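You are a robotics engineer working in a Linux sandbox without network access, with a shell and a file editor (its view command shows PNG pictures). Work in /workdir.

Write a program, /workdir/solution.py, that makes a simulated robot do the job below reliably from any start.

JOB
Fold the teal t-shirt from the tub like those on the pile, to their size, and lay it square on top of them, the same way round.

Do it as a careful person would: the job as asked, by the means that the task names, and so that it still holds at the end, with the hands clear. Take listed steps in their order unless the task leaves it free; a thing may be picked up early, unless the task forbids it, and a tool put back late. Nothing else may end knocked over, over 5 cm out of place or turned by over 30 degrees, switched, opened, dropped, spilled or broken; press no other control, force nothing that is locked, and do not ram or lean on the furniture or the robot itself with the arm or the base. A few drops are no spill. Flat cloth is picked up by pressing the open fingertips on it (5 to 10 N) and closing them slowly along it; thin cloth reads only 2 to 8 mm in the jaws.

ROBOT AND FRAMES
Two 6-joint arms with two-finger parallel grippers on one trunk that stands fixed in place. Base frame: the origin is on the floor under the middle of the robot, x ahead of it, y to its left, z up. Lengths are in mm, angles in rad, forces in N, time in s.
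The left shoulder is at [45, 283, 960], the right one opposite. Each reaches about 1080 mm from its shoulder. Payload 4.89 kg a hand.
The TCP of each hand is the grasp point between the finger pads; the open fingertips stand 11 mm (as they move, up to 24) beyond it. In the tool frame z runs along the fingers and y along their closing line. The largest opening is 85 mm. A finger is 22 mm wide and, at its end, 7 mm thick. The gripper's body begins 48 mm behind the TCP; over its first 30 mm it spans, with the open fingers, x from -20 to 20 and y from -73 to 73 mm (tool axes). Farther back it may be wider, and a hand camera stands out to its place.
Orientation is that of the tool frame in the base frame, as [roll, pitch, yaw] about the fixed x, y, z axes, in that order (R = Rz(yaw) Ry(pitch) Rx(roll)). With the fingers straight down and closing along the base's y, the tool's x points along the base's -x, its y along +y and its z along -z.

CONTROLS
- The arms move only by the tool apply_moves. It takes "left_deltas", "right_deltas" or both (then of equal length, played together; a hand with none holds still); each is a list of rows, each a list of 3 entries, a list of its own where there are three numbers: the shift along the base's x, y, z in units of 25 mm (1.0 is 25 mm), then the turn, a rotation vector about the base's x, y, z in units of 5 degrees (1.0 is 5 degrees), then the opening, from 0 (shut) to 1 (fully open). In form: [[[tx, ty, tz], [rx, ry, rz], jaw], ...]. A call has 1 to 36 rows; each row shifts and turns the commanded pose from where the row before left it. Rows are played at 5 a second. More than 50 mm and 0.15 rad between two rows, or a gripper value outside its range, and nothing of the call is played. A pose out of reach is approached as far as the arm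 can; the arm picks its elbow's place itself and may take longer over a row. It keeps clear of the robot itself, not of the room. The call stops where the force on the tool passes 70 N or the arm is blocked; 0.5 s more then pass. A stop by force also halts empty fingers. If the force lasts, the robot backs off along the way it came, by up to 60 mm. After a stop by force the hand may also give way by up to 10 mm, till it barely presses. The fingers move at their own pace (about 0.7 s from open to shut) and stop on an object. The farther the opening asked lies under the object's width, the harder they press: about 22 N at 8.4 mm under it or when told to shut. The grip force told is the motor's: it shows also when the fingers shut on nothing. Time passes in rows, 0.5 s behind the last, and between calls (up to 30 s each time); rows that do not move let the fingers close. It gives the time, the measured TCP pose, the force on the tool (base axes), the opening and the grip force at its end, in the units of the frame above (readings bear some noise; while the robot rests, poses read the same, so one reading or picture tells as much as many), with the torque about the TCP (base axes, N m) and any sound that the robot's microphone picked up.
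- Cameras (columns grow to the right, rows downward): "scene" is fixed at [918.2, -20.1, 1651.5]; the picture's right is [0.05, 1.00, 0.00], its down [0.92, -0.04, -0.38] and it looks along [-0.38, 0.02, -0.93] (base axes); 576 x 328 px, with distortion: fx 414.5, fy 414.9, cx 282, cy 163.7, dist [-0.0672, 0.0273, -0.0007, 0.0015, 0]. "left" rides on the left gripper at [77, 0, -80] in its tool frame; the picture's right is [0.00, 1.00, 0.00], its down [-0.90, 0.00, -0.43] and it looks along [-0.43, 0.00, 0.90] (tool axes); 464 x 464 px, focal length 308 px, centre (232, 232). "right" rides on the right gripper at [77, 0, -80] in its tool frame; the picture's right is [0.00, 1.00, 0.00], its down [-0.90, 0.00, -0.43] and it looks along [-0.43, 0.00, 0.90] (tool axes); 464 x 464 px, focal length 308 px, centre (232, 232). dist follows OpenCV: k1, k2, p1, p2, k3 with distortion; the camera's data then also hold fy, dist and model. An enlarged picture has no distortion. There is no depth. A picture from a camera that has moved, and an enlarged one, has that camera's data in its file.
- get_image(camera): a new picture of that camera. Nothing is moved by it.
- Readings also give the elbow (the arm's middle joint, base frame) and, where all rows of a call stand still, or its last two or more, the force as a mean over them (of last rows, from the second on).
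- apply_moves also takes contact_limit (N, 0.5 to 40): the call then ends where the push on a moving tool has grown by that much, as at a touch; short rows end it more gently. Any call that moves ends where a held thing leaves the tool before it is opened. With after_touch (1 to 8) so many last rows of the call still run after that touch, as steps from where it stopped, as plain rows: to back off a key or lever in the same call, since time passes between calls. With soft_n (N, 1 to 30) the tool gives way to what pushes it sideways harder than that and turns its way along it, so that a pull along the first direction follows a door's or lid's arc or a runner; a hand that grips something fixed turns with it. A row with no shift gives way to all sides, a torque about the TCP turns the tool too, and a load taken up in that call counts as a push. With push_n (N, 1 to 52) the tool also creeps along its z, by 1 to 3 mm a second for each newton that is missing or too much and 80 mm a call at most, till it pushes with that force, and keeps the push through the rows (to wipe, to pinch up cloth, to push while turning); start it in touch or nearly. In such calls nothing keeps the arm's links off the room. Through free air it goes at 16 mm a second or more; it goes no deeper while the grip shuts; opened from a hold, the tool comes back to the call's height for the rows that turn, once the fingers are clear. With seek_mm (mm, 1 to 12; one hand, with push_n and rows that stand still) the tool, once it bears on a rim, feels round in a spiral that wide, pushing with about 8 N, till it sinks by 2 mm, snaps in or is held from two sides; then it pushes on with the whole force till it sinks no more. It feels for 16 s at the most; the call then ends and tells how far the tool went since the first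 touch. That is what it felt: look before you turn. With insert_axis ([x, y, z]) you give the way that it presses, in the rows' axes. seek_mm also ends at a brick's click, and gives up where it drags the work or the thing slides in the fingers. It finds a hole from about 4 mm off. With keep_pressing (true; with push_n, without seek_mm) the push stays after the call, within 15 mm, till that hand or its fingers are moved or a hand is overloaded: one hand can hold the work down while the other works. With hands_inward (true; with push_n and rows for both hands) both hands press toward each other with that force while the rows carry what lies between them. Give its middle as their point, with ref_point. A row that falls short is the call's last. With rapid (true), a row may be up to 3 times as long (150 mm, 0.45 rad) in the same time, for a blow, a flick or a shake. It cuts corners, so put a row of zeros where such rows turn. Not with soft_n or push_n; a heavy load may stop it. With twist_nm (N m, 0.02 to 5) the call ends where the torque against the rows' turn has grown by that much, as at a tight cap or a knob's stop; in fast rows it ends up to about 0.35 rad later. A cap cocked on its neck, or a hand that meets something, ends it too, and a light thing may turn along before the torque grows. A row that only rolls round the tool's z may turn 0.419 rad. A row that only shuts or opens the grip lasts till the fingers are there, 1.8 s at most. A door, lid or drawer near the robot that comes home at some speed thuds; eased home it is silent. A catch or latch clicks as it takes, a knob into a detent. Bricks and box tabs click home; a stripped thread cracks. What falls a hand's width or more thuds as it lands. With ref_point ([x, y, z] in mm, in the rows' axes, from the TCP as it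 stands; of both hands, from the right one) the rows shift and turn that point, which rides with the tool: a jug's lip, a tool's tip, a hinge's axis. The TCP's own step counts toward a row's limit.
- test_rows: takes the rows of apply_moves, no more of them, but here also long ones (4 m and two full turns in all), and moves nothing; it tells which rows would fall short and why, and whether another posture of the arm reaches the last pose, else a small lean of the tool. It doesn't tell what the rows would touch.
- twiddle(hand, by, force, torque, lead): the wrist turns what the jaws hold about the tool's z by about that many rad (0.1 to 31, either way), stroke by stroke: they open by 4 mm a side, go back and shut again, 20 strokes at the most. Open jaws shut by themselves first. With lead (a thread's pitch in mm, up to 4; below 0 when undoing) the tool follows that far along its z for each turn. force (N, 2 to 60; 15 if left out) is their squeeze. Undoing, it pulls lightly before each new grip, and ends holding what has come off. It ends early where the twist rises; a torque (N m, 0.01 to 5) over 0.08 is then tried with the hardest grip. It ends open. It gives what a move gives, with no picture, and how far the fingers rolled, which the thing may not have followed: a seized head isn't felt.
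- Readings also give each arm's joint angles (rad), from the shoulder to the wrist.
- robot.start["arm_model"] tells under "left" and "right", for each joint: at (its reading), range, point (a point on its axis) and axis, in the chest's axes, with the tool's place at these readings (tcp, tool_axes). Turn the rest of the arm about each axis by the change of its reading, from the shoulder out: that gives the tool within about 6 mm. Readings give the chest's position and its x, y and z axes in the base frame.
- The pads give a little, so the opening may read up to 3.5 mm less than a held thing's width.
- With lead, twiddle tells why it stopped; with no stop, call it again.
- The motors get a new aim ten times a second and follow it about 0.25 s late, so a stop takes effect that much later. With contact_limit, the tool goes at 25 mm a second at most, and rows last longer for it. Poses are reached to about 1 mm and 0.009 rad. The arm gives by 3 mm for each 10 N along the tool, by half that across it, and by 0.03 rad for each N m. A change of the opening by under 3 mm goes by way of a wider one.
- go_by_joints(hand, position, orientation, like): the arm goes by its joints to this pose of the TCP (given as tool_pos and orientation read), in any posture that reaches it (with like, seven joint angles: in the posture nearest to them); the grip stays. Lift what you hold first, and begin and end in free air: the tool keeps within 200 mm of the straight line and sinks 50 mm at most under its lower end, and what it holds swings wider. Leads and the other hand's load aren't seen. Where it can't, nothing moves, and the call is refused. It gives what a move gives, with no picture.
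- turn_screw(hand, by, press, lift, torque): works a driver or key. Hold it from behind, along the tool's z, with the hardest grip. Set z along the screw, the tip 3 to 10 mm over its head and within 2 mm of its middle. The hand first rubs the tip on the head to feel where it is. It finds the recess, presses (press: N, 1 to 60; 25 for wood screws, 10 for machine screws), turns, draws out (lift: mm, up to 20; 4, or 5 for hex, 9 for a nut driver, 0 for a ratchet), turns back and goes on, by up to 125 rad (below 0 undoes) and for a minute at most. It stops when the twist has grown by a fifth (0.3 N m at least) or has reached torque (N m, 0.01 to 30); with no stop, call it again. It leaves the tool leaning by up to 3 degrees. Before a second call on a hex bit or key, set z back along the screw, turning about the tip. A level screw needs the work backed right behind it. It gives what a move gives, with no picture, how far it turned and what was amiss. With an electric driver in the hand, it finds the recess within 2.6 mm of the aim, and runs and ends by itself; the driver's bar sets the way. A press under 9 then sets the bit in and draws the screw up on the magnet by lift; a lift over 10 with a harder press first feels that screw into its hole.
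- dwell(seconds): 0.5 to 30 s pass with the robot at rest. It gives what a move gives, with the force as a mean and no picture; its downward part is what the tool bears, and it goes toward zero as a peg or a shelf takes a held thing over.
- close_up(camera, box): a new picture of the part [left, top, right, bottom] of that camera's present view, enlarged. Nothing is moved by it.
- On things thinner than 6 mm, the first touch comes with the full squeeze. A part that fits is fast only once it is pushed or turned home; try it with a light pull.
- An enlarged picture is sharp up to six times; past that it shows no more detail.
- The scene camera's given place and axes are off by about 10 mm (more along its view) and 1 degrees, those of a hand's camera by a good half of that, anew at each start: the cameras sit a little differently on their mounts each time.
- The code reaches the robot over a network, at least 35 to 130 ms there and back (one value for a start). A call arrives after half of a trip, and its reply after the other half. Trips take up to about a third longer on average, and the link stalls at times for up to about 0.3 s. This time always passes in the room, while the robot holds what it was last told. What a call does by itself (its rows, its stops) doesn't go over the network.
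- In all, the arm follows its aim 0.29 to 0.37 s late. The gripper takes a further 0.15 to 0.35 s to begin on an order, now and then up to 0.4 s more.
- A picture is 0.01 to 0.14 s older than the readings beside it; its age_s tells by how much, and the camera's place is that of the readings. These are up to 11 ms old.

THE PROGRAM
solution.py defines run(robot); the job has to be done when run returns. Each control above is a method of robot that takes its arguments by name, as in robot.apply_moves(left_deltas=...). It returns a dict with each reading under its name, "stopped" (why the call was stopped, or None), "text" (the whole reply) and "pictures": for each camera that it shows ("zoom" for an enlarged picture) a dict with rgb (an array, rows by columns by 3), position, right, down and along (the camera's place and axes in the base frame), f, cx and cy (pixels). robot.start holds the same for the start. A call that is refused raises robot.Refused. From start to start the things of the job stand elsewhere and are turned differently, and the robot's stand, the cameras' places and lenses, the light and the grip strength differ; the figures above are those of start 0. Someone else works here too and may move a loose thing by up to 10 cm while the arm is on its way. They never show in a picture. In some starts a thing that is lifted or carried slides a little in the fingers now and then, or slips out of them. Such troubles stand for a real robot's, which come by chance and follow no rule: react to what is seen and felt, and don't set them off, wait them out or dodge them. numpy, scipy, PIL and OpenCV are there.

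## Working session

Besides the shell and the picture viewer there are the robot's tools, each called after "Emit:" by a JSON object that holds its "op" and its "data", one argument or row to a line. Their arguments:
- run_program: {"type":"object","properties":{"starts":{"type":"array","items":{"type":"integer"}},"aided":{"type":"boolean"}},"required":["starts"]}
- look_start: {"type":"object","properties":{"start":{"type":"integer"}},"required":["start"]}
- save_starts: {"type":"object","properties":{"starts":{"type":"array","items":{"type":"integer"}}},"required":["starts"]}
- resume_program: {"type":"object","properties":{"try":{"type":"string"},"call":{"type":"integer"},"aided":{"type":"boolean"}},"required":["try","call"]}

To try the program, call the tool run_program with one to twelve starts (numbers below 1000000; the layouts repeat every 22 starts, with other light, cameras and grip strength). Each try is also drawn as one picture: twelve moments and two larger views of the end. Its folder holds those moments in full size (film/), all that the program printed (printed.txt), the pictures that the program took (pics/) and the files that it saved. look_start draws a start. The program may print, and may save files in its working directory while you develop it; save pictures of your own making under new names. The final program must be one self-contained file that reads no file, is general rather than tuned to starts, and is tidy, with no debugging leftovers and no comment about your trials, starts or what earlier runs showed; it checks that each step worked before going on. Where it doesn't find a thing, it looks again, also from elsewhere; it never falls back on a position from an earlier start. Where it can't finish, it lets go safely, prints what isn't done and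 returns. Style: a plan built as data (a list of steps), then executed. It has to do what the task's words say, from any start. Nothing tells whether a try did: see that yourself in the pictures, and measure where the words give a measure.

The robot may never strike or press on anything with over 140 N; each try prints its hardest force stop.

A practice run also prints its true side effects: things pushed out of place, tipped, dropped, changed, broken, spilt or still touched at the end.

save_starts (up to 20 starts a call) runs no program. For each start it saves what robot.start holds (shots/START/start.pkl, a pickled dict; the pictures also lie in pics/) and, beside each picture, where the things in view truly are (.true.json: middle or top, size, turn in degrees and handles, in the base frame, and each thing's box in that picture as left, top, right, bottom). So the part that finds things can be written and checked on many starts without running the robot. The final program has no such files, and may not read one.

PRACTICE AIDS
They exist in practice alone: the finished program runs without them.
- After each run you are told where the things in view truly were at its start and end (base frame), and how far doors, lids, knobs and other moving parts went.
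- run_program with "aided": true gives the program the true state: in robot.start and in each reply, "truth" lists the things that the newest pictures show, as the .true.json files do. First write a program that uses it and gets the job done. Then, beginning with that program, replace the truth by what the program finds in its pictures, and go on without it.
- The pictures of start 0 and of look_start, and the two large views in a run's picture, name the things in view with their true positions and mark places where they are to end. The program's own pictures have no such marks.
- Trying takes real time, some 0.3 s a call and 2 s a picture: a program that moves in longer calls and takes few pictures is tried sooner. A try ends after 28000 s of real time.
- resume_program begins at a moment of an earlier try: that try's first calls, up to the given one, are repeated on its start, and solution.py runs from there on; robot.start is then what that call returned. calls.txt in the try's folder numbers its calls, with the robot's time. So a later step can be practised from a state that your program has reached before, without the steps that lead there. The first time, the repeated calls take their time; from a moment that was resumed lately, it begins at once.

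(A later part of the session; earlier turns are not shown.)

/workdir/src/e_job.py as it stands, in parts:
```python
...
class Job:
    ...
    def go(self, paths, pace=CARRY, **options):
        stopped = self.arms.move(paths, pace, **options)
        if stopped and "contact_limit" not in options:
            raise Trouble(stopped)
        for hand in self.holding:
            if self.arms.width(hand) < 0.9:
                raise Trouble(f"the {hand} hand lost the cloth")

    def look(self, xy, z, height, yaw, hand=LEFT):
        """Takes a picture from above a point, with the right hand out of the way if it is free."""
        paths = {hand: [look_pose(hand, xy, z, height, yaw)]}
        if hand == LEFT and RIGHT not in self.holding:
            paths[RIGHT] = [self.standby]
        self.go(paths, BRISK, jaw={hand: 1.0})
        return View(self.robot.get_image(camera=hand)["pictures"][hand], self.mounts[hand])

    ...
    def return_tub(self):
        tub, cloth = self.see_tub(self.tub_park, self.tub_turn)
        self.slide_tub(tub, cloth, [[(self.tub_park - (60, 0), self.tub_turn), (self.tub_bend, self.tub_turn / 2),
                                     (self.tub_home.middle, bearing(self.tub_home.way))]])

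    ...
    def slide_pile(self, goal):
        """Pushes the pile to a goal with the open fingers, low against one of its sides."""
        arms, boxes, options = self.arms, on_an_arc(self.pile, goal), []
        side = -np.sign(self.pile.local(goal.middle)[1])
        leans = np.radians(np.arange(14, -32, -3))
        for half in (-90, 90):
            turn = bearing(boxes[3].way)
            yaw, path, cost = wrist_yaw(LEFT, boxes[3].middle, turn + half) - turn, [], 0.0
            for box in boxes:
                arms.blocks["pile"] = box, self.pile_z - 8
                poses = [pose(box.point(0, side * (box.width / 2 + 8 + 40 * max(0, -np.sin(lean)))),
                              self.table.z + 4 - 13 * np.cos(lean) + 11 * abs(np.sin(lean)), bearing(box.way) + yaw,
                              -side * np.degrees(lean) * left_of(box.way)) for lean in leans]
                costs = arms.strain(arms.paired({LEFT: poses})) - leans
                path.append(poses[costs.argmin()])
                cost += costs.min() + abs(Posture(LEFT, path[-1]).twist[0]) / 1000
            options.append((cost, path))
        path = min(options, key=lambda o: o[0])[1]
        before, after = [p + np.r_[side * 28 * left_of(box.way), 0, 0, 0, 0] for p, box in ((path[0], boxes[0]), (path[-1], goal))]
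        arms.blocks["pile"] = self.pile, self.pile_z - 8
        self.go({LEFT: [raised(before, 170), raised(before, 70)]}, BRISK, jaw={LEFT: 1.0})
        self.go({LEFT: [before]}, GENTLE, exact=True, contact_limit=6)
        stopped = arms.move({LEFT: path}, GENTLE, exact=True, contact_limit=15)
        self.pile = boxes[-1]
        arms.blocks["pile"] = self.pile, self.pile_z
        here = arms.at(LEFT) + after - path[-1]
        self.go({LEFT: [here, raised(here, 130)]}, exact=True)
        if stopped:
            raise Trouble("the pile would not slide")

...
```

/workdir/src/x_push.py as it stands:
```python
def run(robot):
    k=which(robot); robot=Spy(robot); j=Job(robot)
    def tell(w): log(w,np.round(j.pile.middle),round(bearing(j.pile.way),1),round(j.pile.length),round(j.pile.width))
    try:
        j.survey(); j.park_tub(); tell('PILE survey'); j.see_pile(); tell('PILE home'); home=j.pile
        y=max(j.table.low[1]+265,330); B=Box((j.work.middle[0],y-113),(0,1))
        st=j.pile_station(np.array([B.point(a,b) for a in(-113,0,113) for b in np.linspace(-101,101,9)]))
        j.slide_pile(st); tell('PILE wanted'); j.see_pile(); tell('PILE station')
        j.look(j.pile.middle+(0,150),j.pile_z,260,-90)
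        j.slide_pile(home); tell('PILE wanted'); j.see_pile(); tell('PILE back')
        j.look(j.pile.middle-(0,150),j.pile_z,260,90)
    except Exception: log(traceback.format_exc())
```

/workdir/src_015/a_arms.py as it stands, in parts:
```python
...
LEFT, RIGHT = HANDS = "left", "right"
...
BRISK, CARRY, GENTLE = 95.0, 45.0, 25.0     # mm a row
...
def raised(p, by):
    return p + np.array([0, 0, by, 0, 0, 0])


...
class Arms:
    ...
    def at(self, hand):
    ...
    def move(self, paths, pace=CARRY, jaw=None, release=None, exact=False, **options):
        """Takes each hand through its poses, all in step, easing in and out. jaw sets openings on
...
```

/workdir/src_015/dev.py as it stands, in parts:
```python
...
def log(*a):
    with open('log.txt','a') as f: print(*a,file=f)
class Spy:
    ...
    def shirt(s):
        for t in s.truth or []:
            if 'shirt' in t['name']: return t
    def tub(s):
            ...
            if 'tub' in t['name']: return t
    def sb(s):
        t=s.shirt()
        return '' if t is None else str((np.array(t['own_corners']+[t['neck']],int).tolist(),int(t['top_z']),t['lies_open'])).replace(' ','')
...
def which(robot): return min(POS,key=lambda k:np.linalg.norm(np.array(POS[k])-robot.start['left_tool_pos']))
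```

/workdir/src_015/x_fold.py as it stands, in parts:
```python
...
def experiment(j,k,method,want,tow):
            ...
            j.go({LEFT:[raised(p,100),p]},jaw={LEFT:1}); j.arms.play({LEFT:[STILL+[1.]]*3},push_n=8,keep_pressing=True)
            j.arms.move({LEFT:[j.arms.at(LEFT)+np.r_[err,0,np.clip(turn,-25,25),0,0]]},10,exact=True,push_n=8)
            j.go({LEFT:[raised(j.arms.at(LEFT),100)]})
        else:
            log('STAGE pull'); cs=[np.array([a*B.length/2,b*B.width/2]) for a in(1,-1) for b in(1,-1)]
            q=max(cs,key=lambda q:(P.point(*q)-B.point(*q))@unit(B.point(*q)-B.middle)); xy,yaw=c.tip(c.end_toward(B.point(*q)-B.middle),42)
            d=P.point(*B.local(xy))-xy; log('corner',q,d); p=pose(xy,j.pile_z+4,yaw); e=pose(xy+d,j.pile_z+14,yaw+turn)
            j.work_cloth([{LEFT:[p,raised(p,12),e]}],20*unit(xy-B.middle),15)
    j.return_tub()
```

View /workdir/pics/m.png

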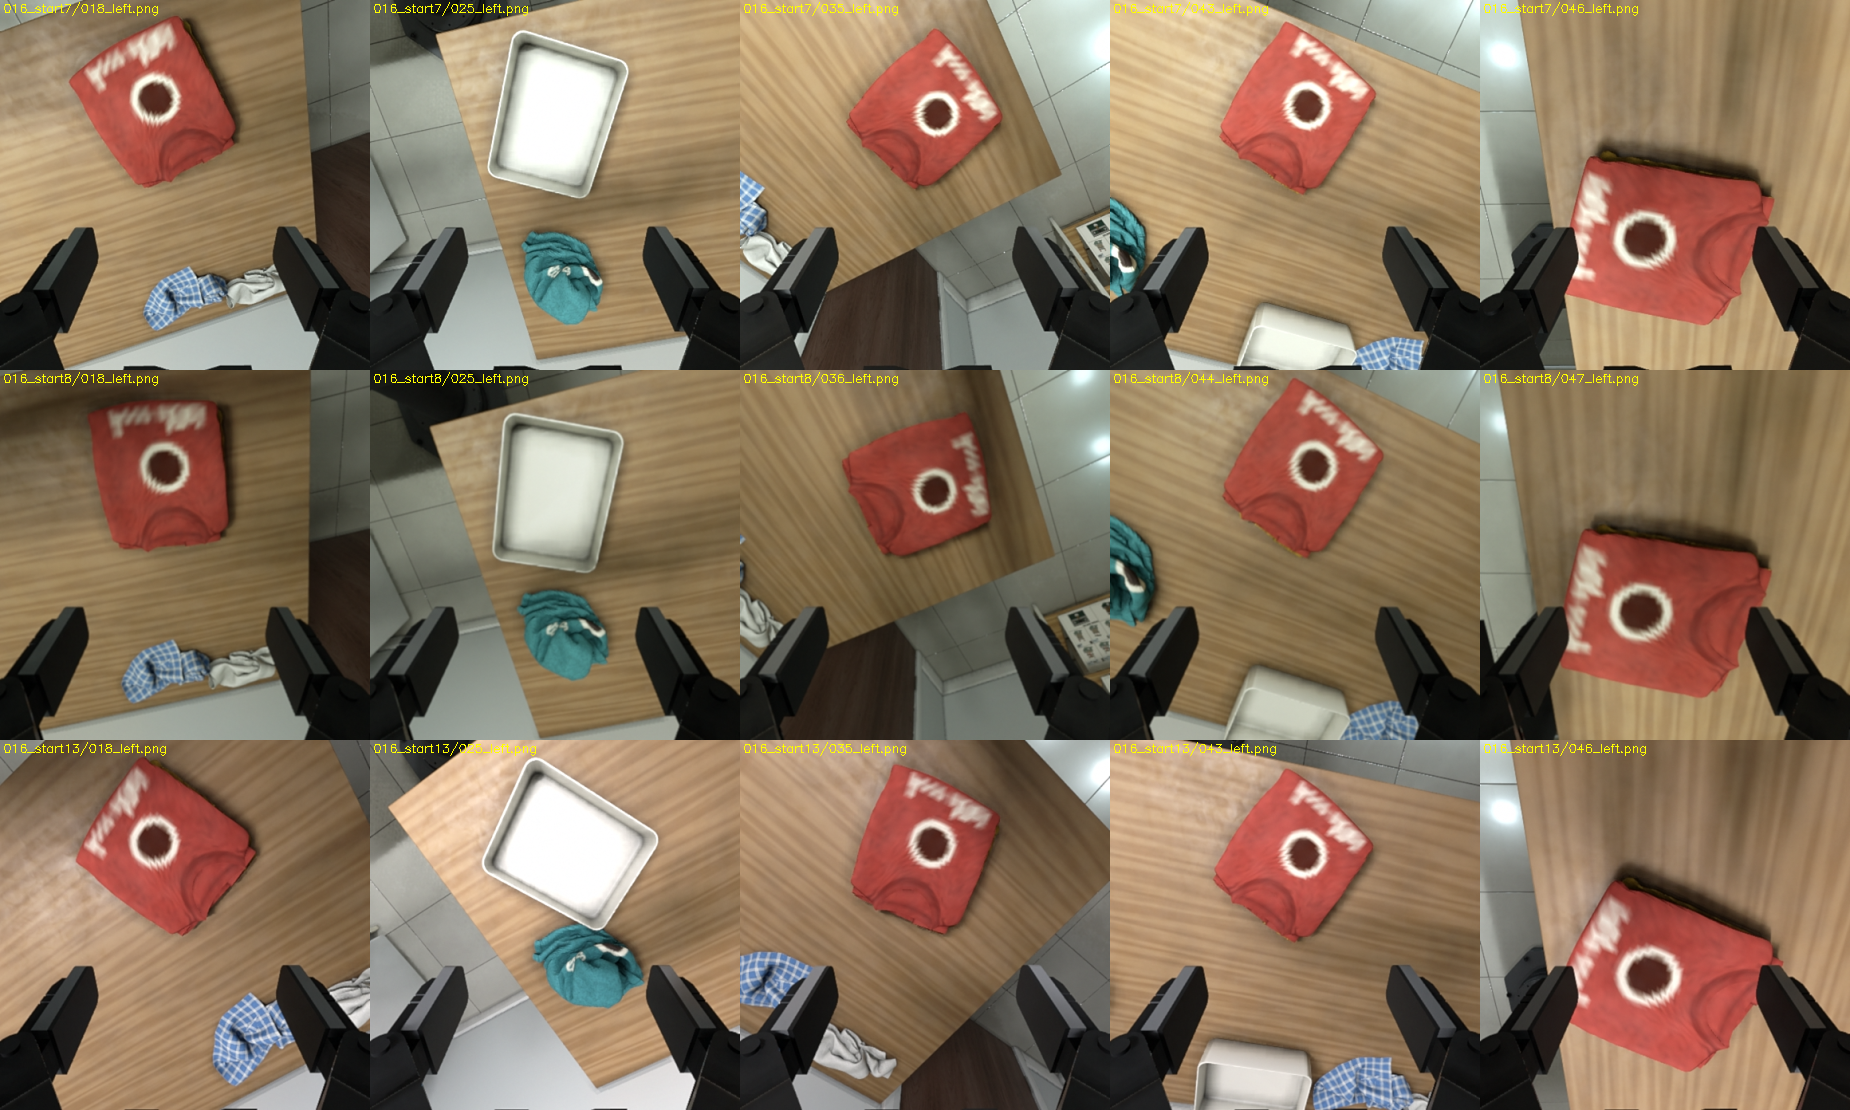

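```bash
cd /workdir; grep -h "stopped in row" runs/016_start{1,7,8,19,13}/log.txt | cut -c1-420; tail -4 runs/016_start7/calls.txt | cut -c1-900; cat runs/016_start7/printed.txt | tail
```

```text
#31 t=57.7 real=83 n=18 contact_limit l=[490,821,761] F=[-1,1,0] w=85.1 stopped in row 8 (left hand): the force on the tool changed  stopped in row 8 (left hand): the force on the tool changed by as much as was asked; the commanded pose now lies on the row's line, as far along as th ([[745,-59,742],[747,28,741],[875,20,741],[687,-21,742],[855,87,742]],869,0.16)
#39 t=97.6 real=138 n=26 contact_limit l=[471,508,760] F=[0,0,0] w=85.3 stopped in row 5 (left hand): the force on the tool changed  stopped in row 5 (left hand): the force on the tool changed by as much as was asked; the commanded pose now lies on the row's line, as far along as th ([[836,204,742],[842,291,741],[969,276,741],[779,246,742],[952,344,742]],869,0.16)
#39 t=98.9 real=151 n=26 contact_limit l=[391,568,758] F=[0,1,0] w=85.4 stopped in row 7 (left hand): the force on the tool changed  stopped in row 7 (left hand): the force on the tool changed by as much as was asked; the commanded pose now lies on the row's line, as far along as th ([[685,219,742],[677,307,741],[805,313,741],[622,252,742],[777,376,743]],869,0.16)
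#39 t=81.4 real=117 n=14 contact_limit l=[445,400,763] F=[0,0,0] w=85.3 stopped in row 5 (left hand): the force on the tool changed  stopped in row 5 (left hand): the force on the tool changed by as much as was asked; the commanded pose now lies on the row's line, as far along as th ([[734,-270,741],[711,-185,741],[835,-156,741],[667,-250,742],[796,-98,742]],869,0.16)
#39 t=97.3 real=155 n=19 contact_limit l=[608,718,757] F=[0,-1,0] w=85.3 stopped in row 19 (left hand): the force on the tool changed stopped in row 19 (left hand): the force on the tool changed by as much as was asked; the commanded pose now lies on the row's line, as far along as t ([[783,-16,741],[770,71,741],[897,84,741],[719,13,742],[866,146,742]],869,0.16)
37 89.9 s apply_moves
38 93.5 s apply_moves
39 97.6 s apply_moves
40 99.5 s apply_moves
```

```bash
cd /workdir; python3 - <<'E'
p='src/e_job.py'; s=open(p).read()
s=s.replace("stopped = arms.move({LEFT: path}, GENTLE, exact=True, contact_limit=15)","stopped = arms.move({LEFT: path}, 18, exact=True)")
open(p,'w').write(s)
p='src/dev.py'; s=open(p).read()
s=s.replace("    def sb(s):","    def pile(s): return [(t['name'][7:10],t['centre'],t.get('yaw'),t.get('size')) for t in s.truth or [] if 'folded' in t['name']]\n    def sb(s):")
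s=s.replace("if 'shirt' in t['name']: return t","if 'teal' in t['name']: return t")
open(p,'w').write(s)
p='src/x_push.py'; s=open(p).read()
s=s.replace("round(j.pile.width))","round(j.pile.width),robot.pile())").replace("        j.look(j.pile.middle+(0,150),j.pile_z,260,-90)\n","").replace("        j.look(j.pile.middle-(0,150),j.pile_z,260,90)\n","        j.return_tub()\n")
open(p,'w').write(s)
E
./mk.sh a_arms.py b_sight.py c_table.py d_cloth.py e_job.py dev.py x_push.py
```

```text
(no output)
```

Emit:
{"op": "run_program", "data": {
  "starts": [1,7,8,19,13,21],
  "aided": true
}}

```text
start 1: the program ran to its end; ended at 72 s after 38 calls; force stops 1, the hardest at 70 N; side effects: ts tub was pushed out of place; ts pile was pushed out of place; picture: runs/017_start1/film.png
truly, at the start (base frame, mm): teal t-shirt middle [772.0, 19.0, 777.0], its own corners (two of the hem, then the upper outer ends) [[745.0, -59.0, 742.0], [747.0, 28.0, 741.0], [875.0, 20.0, 741.0], [687.0, -21.0, 742.0]], the middle of its top edge [855.0, 87.0, 742.0], 16% lying open; washing tub middle [442.0, 89.0, 775.0], turned 10.0 degrees
truly, at the end (base frame, mm): teal t-shirt middle [772.0, 19.0, 777.0], its own corners (two of the hem, then the upper outer ends) [[745.0, -59.0, 742.0], [747.0, 28.0, 741.0], [875.0, 20.0, 741.0], [687.0, -21.0, 742.0]], the middle of its top edge [855.0, 87.0, 742.0], 16% lying open; folded red t-shirt middle [492.0, 787.0, 771.0], turned -62.0 degrees; blue straining cloth middle [891.0, 732.0, 755.0], its own corners [[860.0, 808.0, 741.0], [960.0, 775.0, 744.0], [966.0, 603.0, 741.0], [800.0, 758.0, 741.0]], 30% lying open; washing tub middle [916.0, 444.0, 775.0], turned 90.0 degrees

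start 7: the program ran to its end; ended at 99 s after 47 calls; force stops 0; side effects: none; picture: runs/017_start7/film.png
truly, at the start (base frame, mm): teal t-shirt middle [866.0, 281.0, 777.0], its own corners (two of the hem, then the upper outer ends) [[836.0, 204.0, 742.0], [842.0, 291.0, 741.0], [969.0, 276.0, 741.0], [779.0, 246.0, 742.0]], the middle of its top edge [952.0, 344.0, 742.0], 16% lying open; washing tub middle [527.0, 326.0, 775.0], turned -27.0 degrees
truly, at the end (base frame, mm): teal t-shirt middle [866.0, 281.0, 777.0], its own corners (two of the hem, then the upper outer ends) [[836.0, 204.0, 742.0], [842.0, 291.0, 741.0], [969.0, 276.0, 741.0], [779.0, 246.0, 742.0]], the middle of its top edge [952.0, 344.0, 742.0], 16% lying open; washing tub middle [531.0, 332.0, 775.0], turned -26.0 degrees

start 8: the program ran to its end; ended at 104 s after 47 calls; force stops 0; side effects: none; picture: runs/017_start8/film.png
truly, at the start (base frame, mm): teal t-shirt middle [702.0, 300.0, 777.0], its own corners (two of the hem, then the upper outer ends) [[685.0, 219.0, 742.0], [677.0, 307.0, 741.0], [805.0, 313.0, 741.0], [622.0, 252.0, 742.0]], the middle of its top edge [777.0, 376.0, 743.0], 16% lying open; washing tub middle [412.0, 339.0, 775.0], turned -22.0 degrees
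truly, at the end (base frame, mm): teal t-shirt middle [702.0, 300.0, 777.0], its own corners (two of the hem, then the upper outer ends) [[685.0, 219.0, 742.0], [677.0, 307.0, 741.0], [805.0, 313.0, 741.0], [622.0, 252.0, 742.0]], the middle of its top edge [777.0, 376.0, 743.0], 16% lying open; washing tub middle [413.0, 351.0, 775.0], turned -23.0 degrees

start 19: the program ran to its end; ended at 72 s after 38 calls; force stops 1, the hardest at 70 N; side effects: ts pile was pushed out of place; ts tub was pushed out of place; picture: runs/017_start19/film.png
truly, at the start (base frame, mm): teal t-shirt middle [737.0, -187.0, 777.0], its own corners (two of the hem, then the upper outer ends) [[734.0, -270.0, 741.0], [711.0, -185.0, 741.0], [835.0, -156.0, 741.0], [667.0, -250.0, 742.0]], the middle of its top edge [796.0, -98.0, 742.0], 16% lying open; washing tub middle [375.0, -73.0, 775.0], turned -36.0 degrees
truly, at the end (base frame, mm): teal t-shirt middle [737.0, -187.0, 777.0], its own corners (two of the hem, then the upper outer ends) [[734.0, -270.0, 741.0], [711.0, -185.0, 741.0], [835.0, -156.0, 741.0], [667.0, -250.0, 742.0]], the middle of its top edge [796.0, -98.0, 742.0], 16% lying open; folded red t-shirt middle [388.0, 604.0, 771.0], turned -90.0 degrees; folded yellow t-shirt middle [400.0, 599.0, 750.0], turned -90.0 degrees

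start 13: the program ran to its end; ended at 90 s after 47 calls; force stops 0; side effects: none; picture: runs/017_start13/film.png
truly, at the start (base frame, mm): teal t-shirt middle [796.0, 66.0, 777.0], its own corners (two of the hem, then the upper outer ends) [[783.0, -16.0, 741.0], [770.0, 71.0, 741.0], [897.0, 84.0, 741.0], [719.0, 13.0, 742.0]], the middle of its top edge [866.0, 146.0, 742.0], 16% lying open; washing tub middle [574.0, 138.0, 775.0], turned 30.0 degrees
truly, at the end (base frame, mm): teal t-shirt middle [796.0, 66.0, 777.0], its own corners (two of the hem, then the upper outer ends) [[783.0, -16.0, 741.0], [770.0, 71.0, 741.0], [897.0, 84.0, 741.0], [719.0, 13.0, 742.0]], the middle of its top edge [866.0, 146.0, 742.0], 16% lying open; washing tub middle [578.0, 133.0, 775.0], turned 30.0 degrees

start 21: the program ran to its end; ended at 71 s after 38 calls; force stops 1, the hardest at 70 N; side effects: ts tub was pushed out of place; ts pile was pushed out of place; picture: runs/017_start21/film.png
truly, at the start (base frame, mm): teal t-shirt middle [832.0, 106.0, 777.0], its own corners (two of the hem, then the upper outer ends) [[850.0, 25.0, 742.0], [806.0, 100.0, 741.0], [919.0, 160.0, 741.0], [780.0, 27.0, 742.0]], the middle of its top edge [867.0, 206.0, 742.0], 16% lying open; washing tub middle [575.0, 216.0, 775.0], turned -10.0 degrees
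truly, at the end (base frame, mm): teal t-shirt middle [832.0, 106.0, 777.0], its own corners (two of the hem, then the upper outer ends) [[850.0, 25.0, 742.0], [806.0, 100.0, 741.0], [919.0, 160.0, 741.0], [780.0, 27.0, 742.0]], the middle of its top edge [867.0, 206.0, 742.0], 16% lying open; folded red t-shirt middle [519.0, 585.0, 771.0], turned -101.0 degrees; folded yellow t-shirt middle [531.0, 570.0, 750.0], turned -102.0 degrees
```

```bash
cd /workdir; for k in 1 7 8 19 13 21; do echo "--- $k"; sed -n '/PILE home/,$p' runs/017_start$k/log.txt | sed 's/(\[\[.*//' | grep -v "^ \|pic\|wanted" | grep "PILE\|stopp\|Trouble" | cut -c1-230; done
```

```text
--- 1
PILE home [491. 838.] 26.7 229 203 [('red', [490.0, 837.0, 771.0], -61.0, [215.0, 244.0, 21.0]), ('yel', [496.0, 846.0, 750.0], -64.0, [215.0, 244.0, 21.0])]
PILE station [443. 490.] -27.0 227 203 [('red', [442.0, 489.0, 771.0], -115.0, [215.0, 244.0, 21.0])]
#37 t=70.3 real=98 n=25 l=[543,676,764] F=[1,-1,5] w=85.9 stopped in row 23 (left hand): the force on the tool passed  stops so far: 1, the hardest at 70 N stopped in row 23 (left hand): the force on the tool passed its limit at 7
<run_path>.Trouble: the pile would not slide
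--- 7
PILE home [ 518. 1123.] 8.3 225 202 [('red', [520.0, 1123.0, 771.0], -80.0, [215.0, 244.0, 21.0])]
PILE station [492. 570.] -15.4 225 200 [('red', [493.0, 570.0, 771.0], -104.0, [215.0, 244.0, 21.0]), ('yel', [500.0, 563.0, 750.0], -107.0, [215.0, 244.0, 21.0])]
PILE back [ 508. 1126.] 9.4 225 201 [('red', [510.0, 1126.0, 771.0], -79.0, [215.0, 244.0, 21.0]), ('yel', [524.0, 1126.0, 750.0], -83.0, [215.0, 244.0, 21.0])]
--- 8
PILE home [ 433. 1132.] -8.2 227 204 [('red', [434.0, 1131.0, 771.0], -97.0, [215.0, 244.0, 21.0])]
PILE station [419. 575.] -14.0 226 202 [('red', [419.0, 575.0, 771.0], -102.0, [215.0, 244.0, 21.0]), ('yel', [428.0, 568.0, 750.0], -105.0, [215.0, 244.0, 21.0])]
PILE back [ 454. 1146.] -19.3 227 203 [('red', [455.0, 1145.0, 771.0], -107.0, [215.0, 244.0, 21.0]), ('yel', [462.0, 1122.0, 750.0], -109.0, [215.0, 244.0, 21.0])]
--- 19
PILE home [380. 684.] -14.7 228 203 [('red', [382.0, 684.0, 771.0], -104.0, [215.0, 244.0, 21.0]), ('yel', [391.0, 682.0, 750.0], -106.0, [215.0, 244.0, 21.0])]
PILE station [433. 472.] 22.8 228 204 [('red', [432.0, 472.0, 771.0], -65.0, [215.0, 244.0, 21.0]), ('yel', [441.0, 478.0, 750.0], -67.0, [215.0, 244.0, 21.0])]
#37 t=69.8 real=94 n=17 l=[384,487,763] F=[-2,-1,0] w=85.7 stopped in row 13 (left hand): the force on the tool passed  stops so far: 1, the hardest at 70 N stopped in row 13 (left hand): the force on the tool passed its limit at 
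<run_path>.Trouble: the pile would not slide
--- 13
PILE home [582. 839.] 14.3 229 205 [('red', [583.0, 839.0, 771.0], -73.0, [215.0, 244.0, 21.0]), ('yel', [592.0, 852.0, 750.0], -76.0, [215.0, 244.0, 21.0])]
PILE station [494. 495.] -29.0 227 203 [('red', [495.0, 495.0, 771.0], -117.0, [215.0, 244.0, 21.0]), ('yel', [503.0, 496.0, 750.0], -119.0, [215.0, 244.0, 21.0])]
PILE back [572. 837.] 16.4 229 204 [('red', [573.0, 837.0, 771.0], -71.0, [215.0, 244.0, 21.0]), ('yel', [582.0, 844.0, 750.0], -73.0, [215.0, 244.0, 21.0])]
--- 21
PILE home [611. 924.] -8.1 226 203 [('red', [611.0, 923.0, 771.0], -96.0, [215.0, 244.0, 21.0]), ('yel', [620.0, 921.0, 750.0], -99.0, [215.0, 244.0, 21.0])]
PILE station [492. 475.] -13.8 226 201 [('red', [491.0, 475.0, 771.0], -102.0, [215.0, 244.0, 21.0]), ('yel', [506.0, 475.0, 750.0], -104.0, [215.0, 244.0, 21.0])]
#37 t=68.9 real=97 n=30 l=[499,470,764] F=[0,-1,3] w=85.9 stopped in row 11 (left hand): the force on the tool passed  stops so far: 1, the hardest at 70 N stopped in row 11 (left hand): the force on the tool passed its limit at 7
<run_path>.Trouble: the pile would not slide
```

```bash
cd /workdir; python3 - <<'E'
p='src/e_job.py'; s=open(p).read()
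s=s.replace("leans = np.radians(np.arange(14, -32, -3))","leans = np.radians(np.arange(LEAN, -32, -3))")
s=s.replace("self.table.z + 4 - 13 * np.cos(lean)","self.table.z - 13 * np.cos(lean)")
s=s.replace('''        self.go({LEFT: [before]}, GENTLE, exact=True, contact_limit=6)
        stopped = arms.move({LEFT: path}, 18, exact=True)
''','''        self.go({LEFT: [raised(before, -12)]}, GENTLE, exact=True, contact_limit=3)
        clearance = arms.at(LEFT)[2] - before[2] + 4
        log('touch',self.table.z,clearance-4,arms.now['left_force'])
        path = [raised(p, clearance) for p in [before] + path]
        stopped = arms.move({LEFT: path}, GENTLE, exact=True, contact_limit=15)
''').replace("here = arms.at(LEFT) + after - path[-1]","here = raised(arms.at(LEFT) + after - path[-1], clearance)")
open(p,'w').write(s)
p='src/x_push.py'; s=open(p).read()
s=s.replace("    k=which(robot);","    global LEAN\n    k=which(robot); LEAN=4 if k in(1,19,21,8) else 0;")
open(p,'w').write(s)
E
./mk.sh a_arms.py b_sight.py c_table.py d_cloth.py e_job.py dev.py x_push.py
```

```text
(no output)
```

Emit:
{"op": "run_program", "data": {
  "starts": [1,7,8,19,13,21,3,12],
  "aided": true
}}

```text
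start 1: the program ran to its end; ended at 117 s after 47 calls; force stops 0; side effects: none; picture: runs/018_start1/film.png
truly, at the start (base frame, mm): teal t-shirt middle [772.0, 19.0, 777.0], its own corners (two of the hem, then the upper outer ends) [[745.0, -59.0, 742.0], [747.0, 28.0, 741.0], [875.0, 20.0, 741.0], [687.0, -21.0, 742.0]], the middle of its top edge [855.0, 87.0, 742.0], 16% lying open; washing tub middle [442.0, 89.0, 775.0], turned 10.0 degrees
truly, at the end (base frame, mm): teal t-shirt middle [772.0, 19.0, 777.0], its own corners (two of the hem, then the upper outer ends) [[745.0, -59.0, 742.0], [747.0, 28.0, 741.0], [875.0, 20.0, 741.0], [687.0, -21.0, 742.0]], the middle of its top edge [855.0, 87.0, 742.0], 16% lying open; washing tub middle [446.0, 73.0, 775.0], turned 11.0 degrees

start 7: the program ran to its end; ended at 132 s after 47 calls; force stops 0; side effects: none; picture: runs/018_start7/film.png
truly, at the start (base frame, mm): teal t-shirt middle [866.0, 281.0, 777.0], its own corners (two of the hem, then the upper outer ends) [[836.0, 204.0, 742.0], [842.0, 291.0, 741.0], [969.0, 276.0, 741.0], [779.0, 246.0, 742.0]], the middle of its top edge [952.0, 344.0, 742.0], 16% lying open; washing tub middle [527.0, 326.0, 775.0], turned -27.0 degrees
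truly, at the end (base frame, mm): teal t-shirt middle [866.0, 281.0, 777.0], its own corners (two of the hem, then the upper outer ends) [[836.0, 204.0, 742.0], [842.0, 291.0, 741.0], [969.0, 276.0, 741.0], [779.0, 246.0, 742.0]], the middle of its top edge [952.0, 344.0, 742.0], 16% lying open; washing tub middle [530.0, 333.0, 775.0], turned -26.0 degrees

start 8: the program ran to its end; ended at 134 s after 47 calls; force stops 0; side effects: none; picture: runs/018_start8/film.png
truly, at the start (base frame, mm): teal t-shirt middle [702.0, 300.0, 777.0], its own corners (two of the hem, then the upper outer ends) [[685.0, 219.0, 742.0], [677.0, 307.0, 741.0], [805.0, 313.0, 741.0], [622.0, 252.0, 742.0]], the middle of its top edge [777.0, 376.0, 743.0], 16% lying open; washing tub middle [412.0, 339.0, 775.0], turned -22.0 degrees
truly, at the end (base frame, mm): teal t-shirt middle [702.0, 300.0, 777.0], its own corners (two of the hem, then the upper outer ends) [[685.0, 219.0, 742.0], [677.0, 307.0, 741.0], [805.0, 313.0, 741.0], [622.0, 252.0, 742.0]], the middle of its top edge [777.0, 376.0, 743.0], 16% lying open; washing tub middle [415.0, 350.0, 775.0], turned -22.0 degrees

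start 19: the program ran to its end; ended at 108 s after 47 calls; force stops 0; side effects: none; picture: runs/018_start19/film.png
truly, at the start (base frame, mm): teal t-shirt middle [737.0, -187.0, 777.0], its own corners (two of the hem, then the upper outer ends) [[734.0, -270.0, 741.0], [711.0, -185.0, 741.0], [835.0, -156.0, 741.0], [667.0, -250.0, 742.0]], the middle of its top edge [796.0, -98.0, 742.0], 16% lying open; washing tub middle [375.0, -73.0, 775.0], turned -36.0 degrees
truly, at the end (base frame, mm): teal t-shirt middle [737.0, -187.0, 777.0], its own corners (two of the hem, then the upper outer ends) [[734.0, -270.0, 741.0], [711.0, -185.0, 741.0], [835.0, -156.0, 741.0], [667.0, -250.0, 742.0]], the middle of its top edge [796.0, -98.0, 742.0], 16% lying open; washing tub middle [394.0, -65.0, 775.0], turned -36.0 degrees

start 13: the program ran to its end; ended at 114 s after 47 calls; force stops 0; side effects: none; picture: runs/018_start13/film.png
truly, at the start (base frame, mm): teal t-shirt middle [796.0, 66.0, 777.0], its own corners (two of the hem, then the upper outer ends) [[783.0, -16.0, 741.0], [770.0, 71.0, 741.0], [897.0, 84.0, 741.0], [719.0, 13.0, 742.0]], the middle of its top edge [866.0, 146.0, 742.0], 16% lying open; washing tub middle [574.0, 138.0, 775.0], turned 30.0 degrees
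truly, at the end (base frame, mm): teal t-shirt middle [796.0, 66.0, 777.0], its own corners (two of the hem, then the upper outer ends) [[783.0, -16.0, 741.0], [770.0, 71.0, 741.0], [897.0, 84.0, 741.0], [719.0, 13.0, 742.0]], the middle of its top edge [866.0, 146.0, 742.0], 16% lying open; washing tub middle [578.0, 131.0, 775.0], turned 30.0 degrees

start 21: the program ran to its end; ended at 123 s after 47 calls; force stops 0; side effects: none; picture: runs/018_start21/film.png
truly, at the start (base frame, mm): teal t-shirt middle [832.0, 106.0, 777.0], its own corners (two of the hem, then the upper outer ends) [[850.0, 25.0, 742.0], [806.0, 100.0, 741.0], [919.0, 160.0, 741.0], [780.0, 27.0, 742.0]], the middle of its top edge [867.0, 206.0, 742.0], 16% lying open; washing tub middle [575.0, 216.0, 775.0], turned -10.0 degrees
truly, at the end (base frame, mm): teal t-shirt middle [832.0, 106.0, 777.0], its own corners (two of the hem, then the upper outer ends) [[850.0, 25.0, 742.0], [806.0, 100.0, 741.0], [919.0, 160.0, 741.0], [780.0, 27.0, 742.0]], the middle of its top edge [867.0, 206.0, 742.0], 16% lying open; washing tub middle [580.0, 225.0, 775.0], turned -10.0 degrees

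start 3: the program ran to its end; ended at 110 s after 47 calls; force stops 0; side effects: none; picture: runs/018_start3/film.png
truly, at the start (base frame, mm): teal t-shirt middle [660.0, -15.0, 777.0], its own corners (two of the hem, then the upper outer ends) [[635.0, -94.0, 741.0], [635.0, -6.0, 741.0], [763.0, -12.0, 741.0], [575.0, -56.0, 742.0]], the middle of its top edge [741.0, 54.0, 742.0], 16% lying open; washing tub middle [415.0, 16.0, 775.0], turned 7.0 degrees
truly, at the end (base frame, mm): teal t-shirt middle [660.0, -16.0, 777.0], its own corners (two of the hem, then the upper outer ends) [[635.0, -94.0, 742.0], [635.0, -6.0, 741.0], [763.0, -12.0, 741.0], [578.0, -61.0, 741.0]], the middle of its top edge [741.0, 54.0, 743.0], 16% lying open; washing tub middle [431.0, 8.0, 775.0], turned 8.0 degrees

start 12: the program ran to its end; ended at 135 s after 47 calls; force stops 0; side effects: none; picture: runs/018_start12/film.png
truly, at the start (base frame, mm): teal t-shirt middle [703.0, 311.0, 777.0], its own corners (two of the hem, then the upper outer ends) [[693.0, 228.0, 741.0], [677.0, 314.0, 741.0], [803.0, 333.0, 741.0], [628.0, 254.0, 742.0]], the middle of its top edge [770.0, 394.0, 742.0], 16% lying open; washing tub middle [486.0, 401.0, 775.0], turned 0.0 degrees
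truly, at the end (base frame, mm): teal t-shirt middle [703.0, 311.0, 777.0], its own corners (two of the hem, then the upper outer ends) [[693.0, 228.0, 741.0], [677.0, 314.0, 741.0], [803.0, 333.0, 741.0], [628.0, 254.0, 742.0]], the middle of its top edge [770.0, 394.0, 742.0], 16% lying open; washing tub middle [488.0, 412.0, 775.0], turned -1.0 degrees
```

```bash
cd /workdir; for k in 1 8 19 21 7 13 3 12; do echo "--- $k"; sed -n '/PILE home/,$p' runs/018_start$k/log.txt | sed 's/(\[\[.*//; s/, \[215.0, 244.0, 21.0\]//g; s/stopped in row 1\?[0-4] .*//' | grep -v "^ \|pic\|wanted" | grep "PILE\|stopp\|Trouble\|touch" | cut -c1-160; done
```

```text
--- 1
PILE home [491. 837.] 26.6 229 202 [('red', [490.0, 837.0, 771.0], -61.0), ('yel', [496.0, 846.0, 750.0], -64.0)]
#30 t=50.9 real=59 n=6 contact_limit l=[428,962,751] F=[0,0,2] w=85.0 stopped in row 6 (left hand): the force on the tool changed  stopped in row 6 (left hand):
touch 741.0 -1.33677706734386 [-0.5, 0.0, 1.6]
PILE station [443. 488.] -26.8 227 203 [('red', [443.0, 487.0, 771.0], -115.0)]
#36 t=77.2 real=105 n=6 contact_limit l=[381,364,752] F=[-1,1,2] w=85.0 stopped in row 6 (left hand): the force on the tool changed  stopped in row 6 (left hand
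touch 741.0 -0.9401821998912965 [-0.7, 0.6, 2.0]
PILE back [471. 834.] 27.7 230 203 [('red', [470.0, 834.0, 771.0], -60.0), ('yel', [478.0, 835.0, 750.0], -63.0)]
--- 8
PILE home [ 433. 1132.] -8.2 228 203 [('red', [434.0, 1131.0, 771.0], -97.0)]
#30 t=53.7 real=64 n=6 contact_limit l=[452,1269,752] F=[0,0,1] w=85.0 stopped in row 6 (left hand): the force on the tool changed  stopped in row 6 (left hand)
touch 744.0 -3.5018544716211863 [0.3, 0.0, 1.3]
PILE station [409. 574.] -15.2 226 202 [('red', [409.0, 574.0, 771.0], -103.0), ('yel', [419.0, 566.0, 750.0], -105.0)]
#36 t=88.1 real=130 n=6 contact_limit l=[374,442,751] F=[0,0,0] w=85.0 stopped in row 6 (left hand): the force on the tool changed  stopped in row 6 (left hand)
touch 744.0 -3.9802522120561434 [-0.5, 0.0, 0.4]
PILE back [ 440. 1139.] -5.3 227 203 [('red', [441.0, 1138.0, 771.0], -94.0), ('yel', [449.0, 1133.0, 750.0], -94.0)]
--- 19
PILE home [381. 684.] -14.7 227 202 [('red', [382.0, 684.0, 771.0], -104.0), ('yel', [391.0, 682.0, 750.0], -106.0)]
#30 t=53.9 real=61 n=5 contact_limit l=[417,818,752] F=[0,-1,1] w=84.9 stopped in row 5 (left hand): the force on the tool changed  stopped in row 5 (left hand)
touch 750.0 -10.135064747370961 [0.1, -0.9, 0.8]
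PILE station [435. 470.] 22.5 227 203 [('red', [434.0, 470.0, 771.0], -65.0), ('yel', [443.0, 476.0, 750.0], -68.0)]
touch 750.0 -10.040208359349322 [0.9, 0.8, 1.2]
PILE back [394. 688.] -11.1 228 202 [('red', [395.0, 688.0, 771.0], -99.0)]
--- 21
PILE home [611. 924.] -7.8 226 202 [('red', [611.0, 923.0, 771.0], -96.0), ('yel', [620.0, 921.0, 750.0], -99.0)]
#30 t=53.8 real=63 n=6 contact_limit l=[630,1059,752] F=[0,0,2] w=85.4 stopped in row 5 (left hand): the force on the tool changed  stopped in row 5 (left hand)
touch 739.0 1.260161849236738 [-0.1, -0.4, 2.0]
PILE station [499. 478.] -16.3 225 201 [('red', [499.0, 478.0, 771.0], -104.0), ('yel', [508.0, 471.0, 750.0], -107.0)]
#36 t=83.6 real=118 n=6 contact_limit l=[462,346,752] F=[1,0,1] w=85.2 stopped in row 5 (left hand): the force on the tool changed  stopped in row 5 (left hand)
touch 739.0 0.8597916406506556 [0.6, -0.1, 1.3]
PILE back [603. 931.] -5.5 226 201 [('red', [603.0, 931.0, 771.0], -94.0)]
--- 7
PILE home [ 518. 1123.] 8.2 225 202 [('red', [520.0, 1123.0, 771.0], -80.0)]
#30 t=52.5 real=63 n=6 contact_limit l=[500,1262,753] F=[0,0,2] w=84.9 stopped in row 6 (left hand): the force on the tool changed  stopped in row 6 (left hand)
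touch 740.0 0.20750257921918092 [-0.2, -0.1, 1.6]
PILE station [485. 567.] -16.7 225 201 [('red', [486.0, 567.0, 771.0], -105.0), ('yel', [495.0, 561.0, 750.0], -107.0)]
#36 t=86.6 real=129 n=6 contact_limit l=[444,437,751] F=[0,0,3] w=84.9 stopped in row 5 (left hand): the force on the tool changed  stopped in row 5 (left hand)
touch 740.0 -0.29996956146089815 [-0.4, 0.4, 2.9]
PILE back [ 509. 1131.] 9.4 226 201 [('red', [510.0, 1130.0, 771.0], -79.0), ('yel', [521.0, 1136.0, 750.0], -79.0)]
--- 13
PILE home [581. 838.] 14.3 228 204 [('red', [583.0, 839.0, 771.0], -73.0), ('yel', [592.0, 852.0, 750.0], -76.0)]
#30 t=51.6 real=69 n=6 contact_limit l=[548,972,751] F=[-1,0,0] w=85.3 stopped in row 6 (left hand): the force on the tool changed  stopped in row 6 (left hand)
touch 742.0 -1.9999575614772311 [-0.9, -0.3, 0.5]
PILE station [494. 490.] -27.9 226 203 [('red', [496.0, 490.0, 771.0], -116.0), ('yel', [504.0, 492.0, 750.0], -119.0)]
#36 t=77.5 real=113 n=6 contact_limit l=[431,370,751] F=[0,0,0] w=85.3 stopped in row 6 (left hand): the force on the tool changed  stopped in row 6 (left hand)
touch 742.0 -2.0999477851652273 [-0.3, 0.2, -0.2]
PILE back [560. 842.] 14.9 228 203 [('red', [561.0, 842.0, 771.0], -73.0), ('yel', [571.0, 846.0, 750.0], -75.0)]
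--- 3
PILE home [462. 769.] 18.5 228 202 [('red', [463.0, 771.0, 771.0], -69.0), ('yel', [471.0, 782.0, 750.0], -72.0)]
#30 t=51.5 real=71 n=5 contact_limit l=[420,898,751] F=[1,-1,1] w=85.2 stopped in row 5 (left hand): the force on the tool changed  stopped in row 5 (left hand)
touch 741.0 -0.9999215615378034 [1.0, -1.3, 0.7]
PILE station [443. 474.] -15.5 228 203 [('red', [443.0, 475.0, 771.0], -104.0), ('yel', [452.0, 470.0, 750.0], -106.0)]
#36 t=75.0 real=114 n=6 contact_limit l=[407,342,751] F=[0,-1,0] w=85.2 stopped in row 6 (left hand): the force on the tool changed  stopped in row 6 (left hand
touch 741.0 -1.0999215615378262 [-0.2, -0.6, 0.4]
PILE back [446. 770.] 20.2 229 203 [('red', [447.0, 770.0, 771.0], -68.0)]
--- 12
PILE home [ 493. 1128.] -13.6 227 203 [('red', [494.0, 1128.0, 771.0], -102.0)]
#30 t=53.9 real=74 n=6 contact_limit l=[526,1264,753] F=[-1,0,0] w=85.1 stopped in row 6 (left hand): the force on the tool changed  stopped in row 6 (left hand
touch 741.0 -0.9554105306744987 [-0.8, -0.2, -0.3]
PILE station [412. 561.] -17.4 226 201 [('red', [413.0, 562.0, 771.0], -106.0), ('yel', [423.0, 556.0, 750.0], -107.0)]
#36 t=89.2 real=141 n=6 contact_limit l=[372,429,752] F=[0,-1,3] w=85.1 stopped in row 6 (left hand): the force on the tool changed  stopped in row 6 (left hand
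touch 741.0 -1.2938287747222148 [-0.5, -0.9, 3.4]
PILE back [ 503. 1135.] -10.1 227 203 [('red', [503.0, 1134.0, 771.0], -99.0), ('yel', [512.0, 1123.0, 750.0], -99.0)]
```

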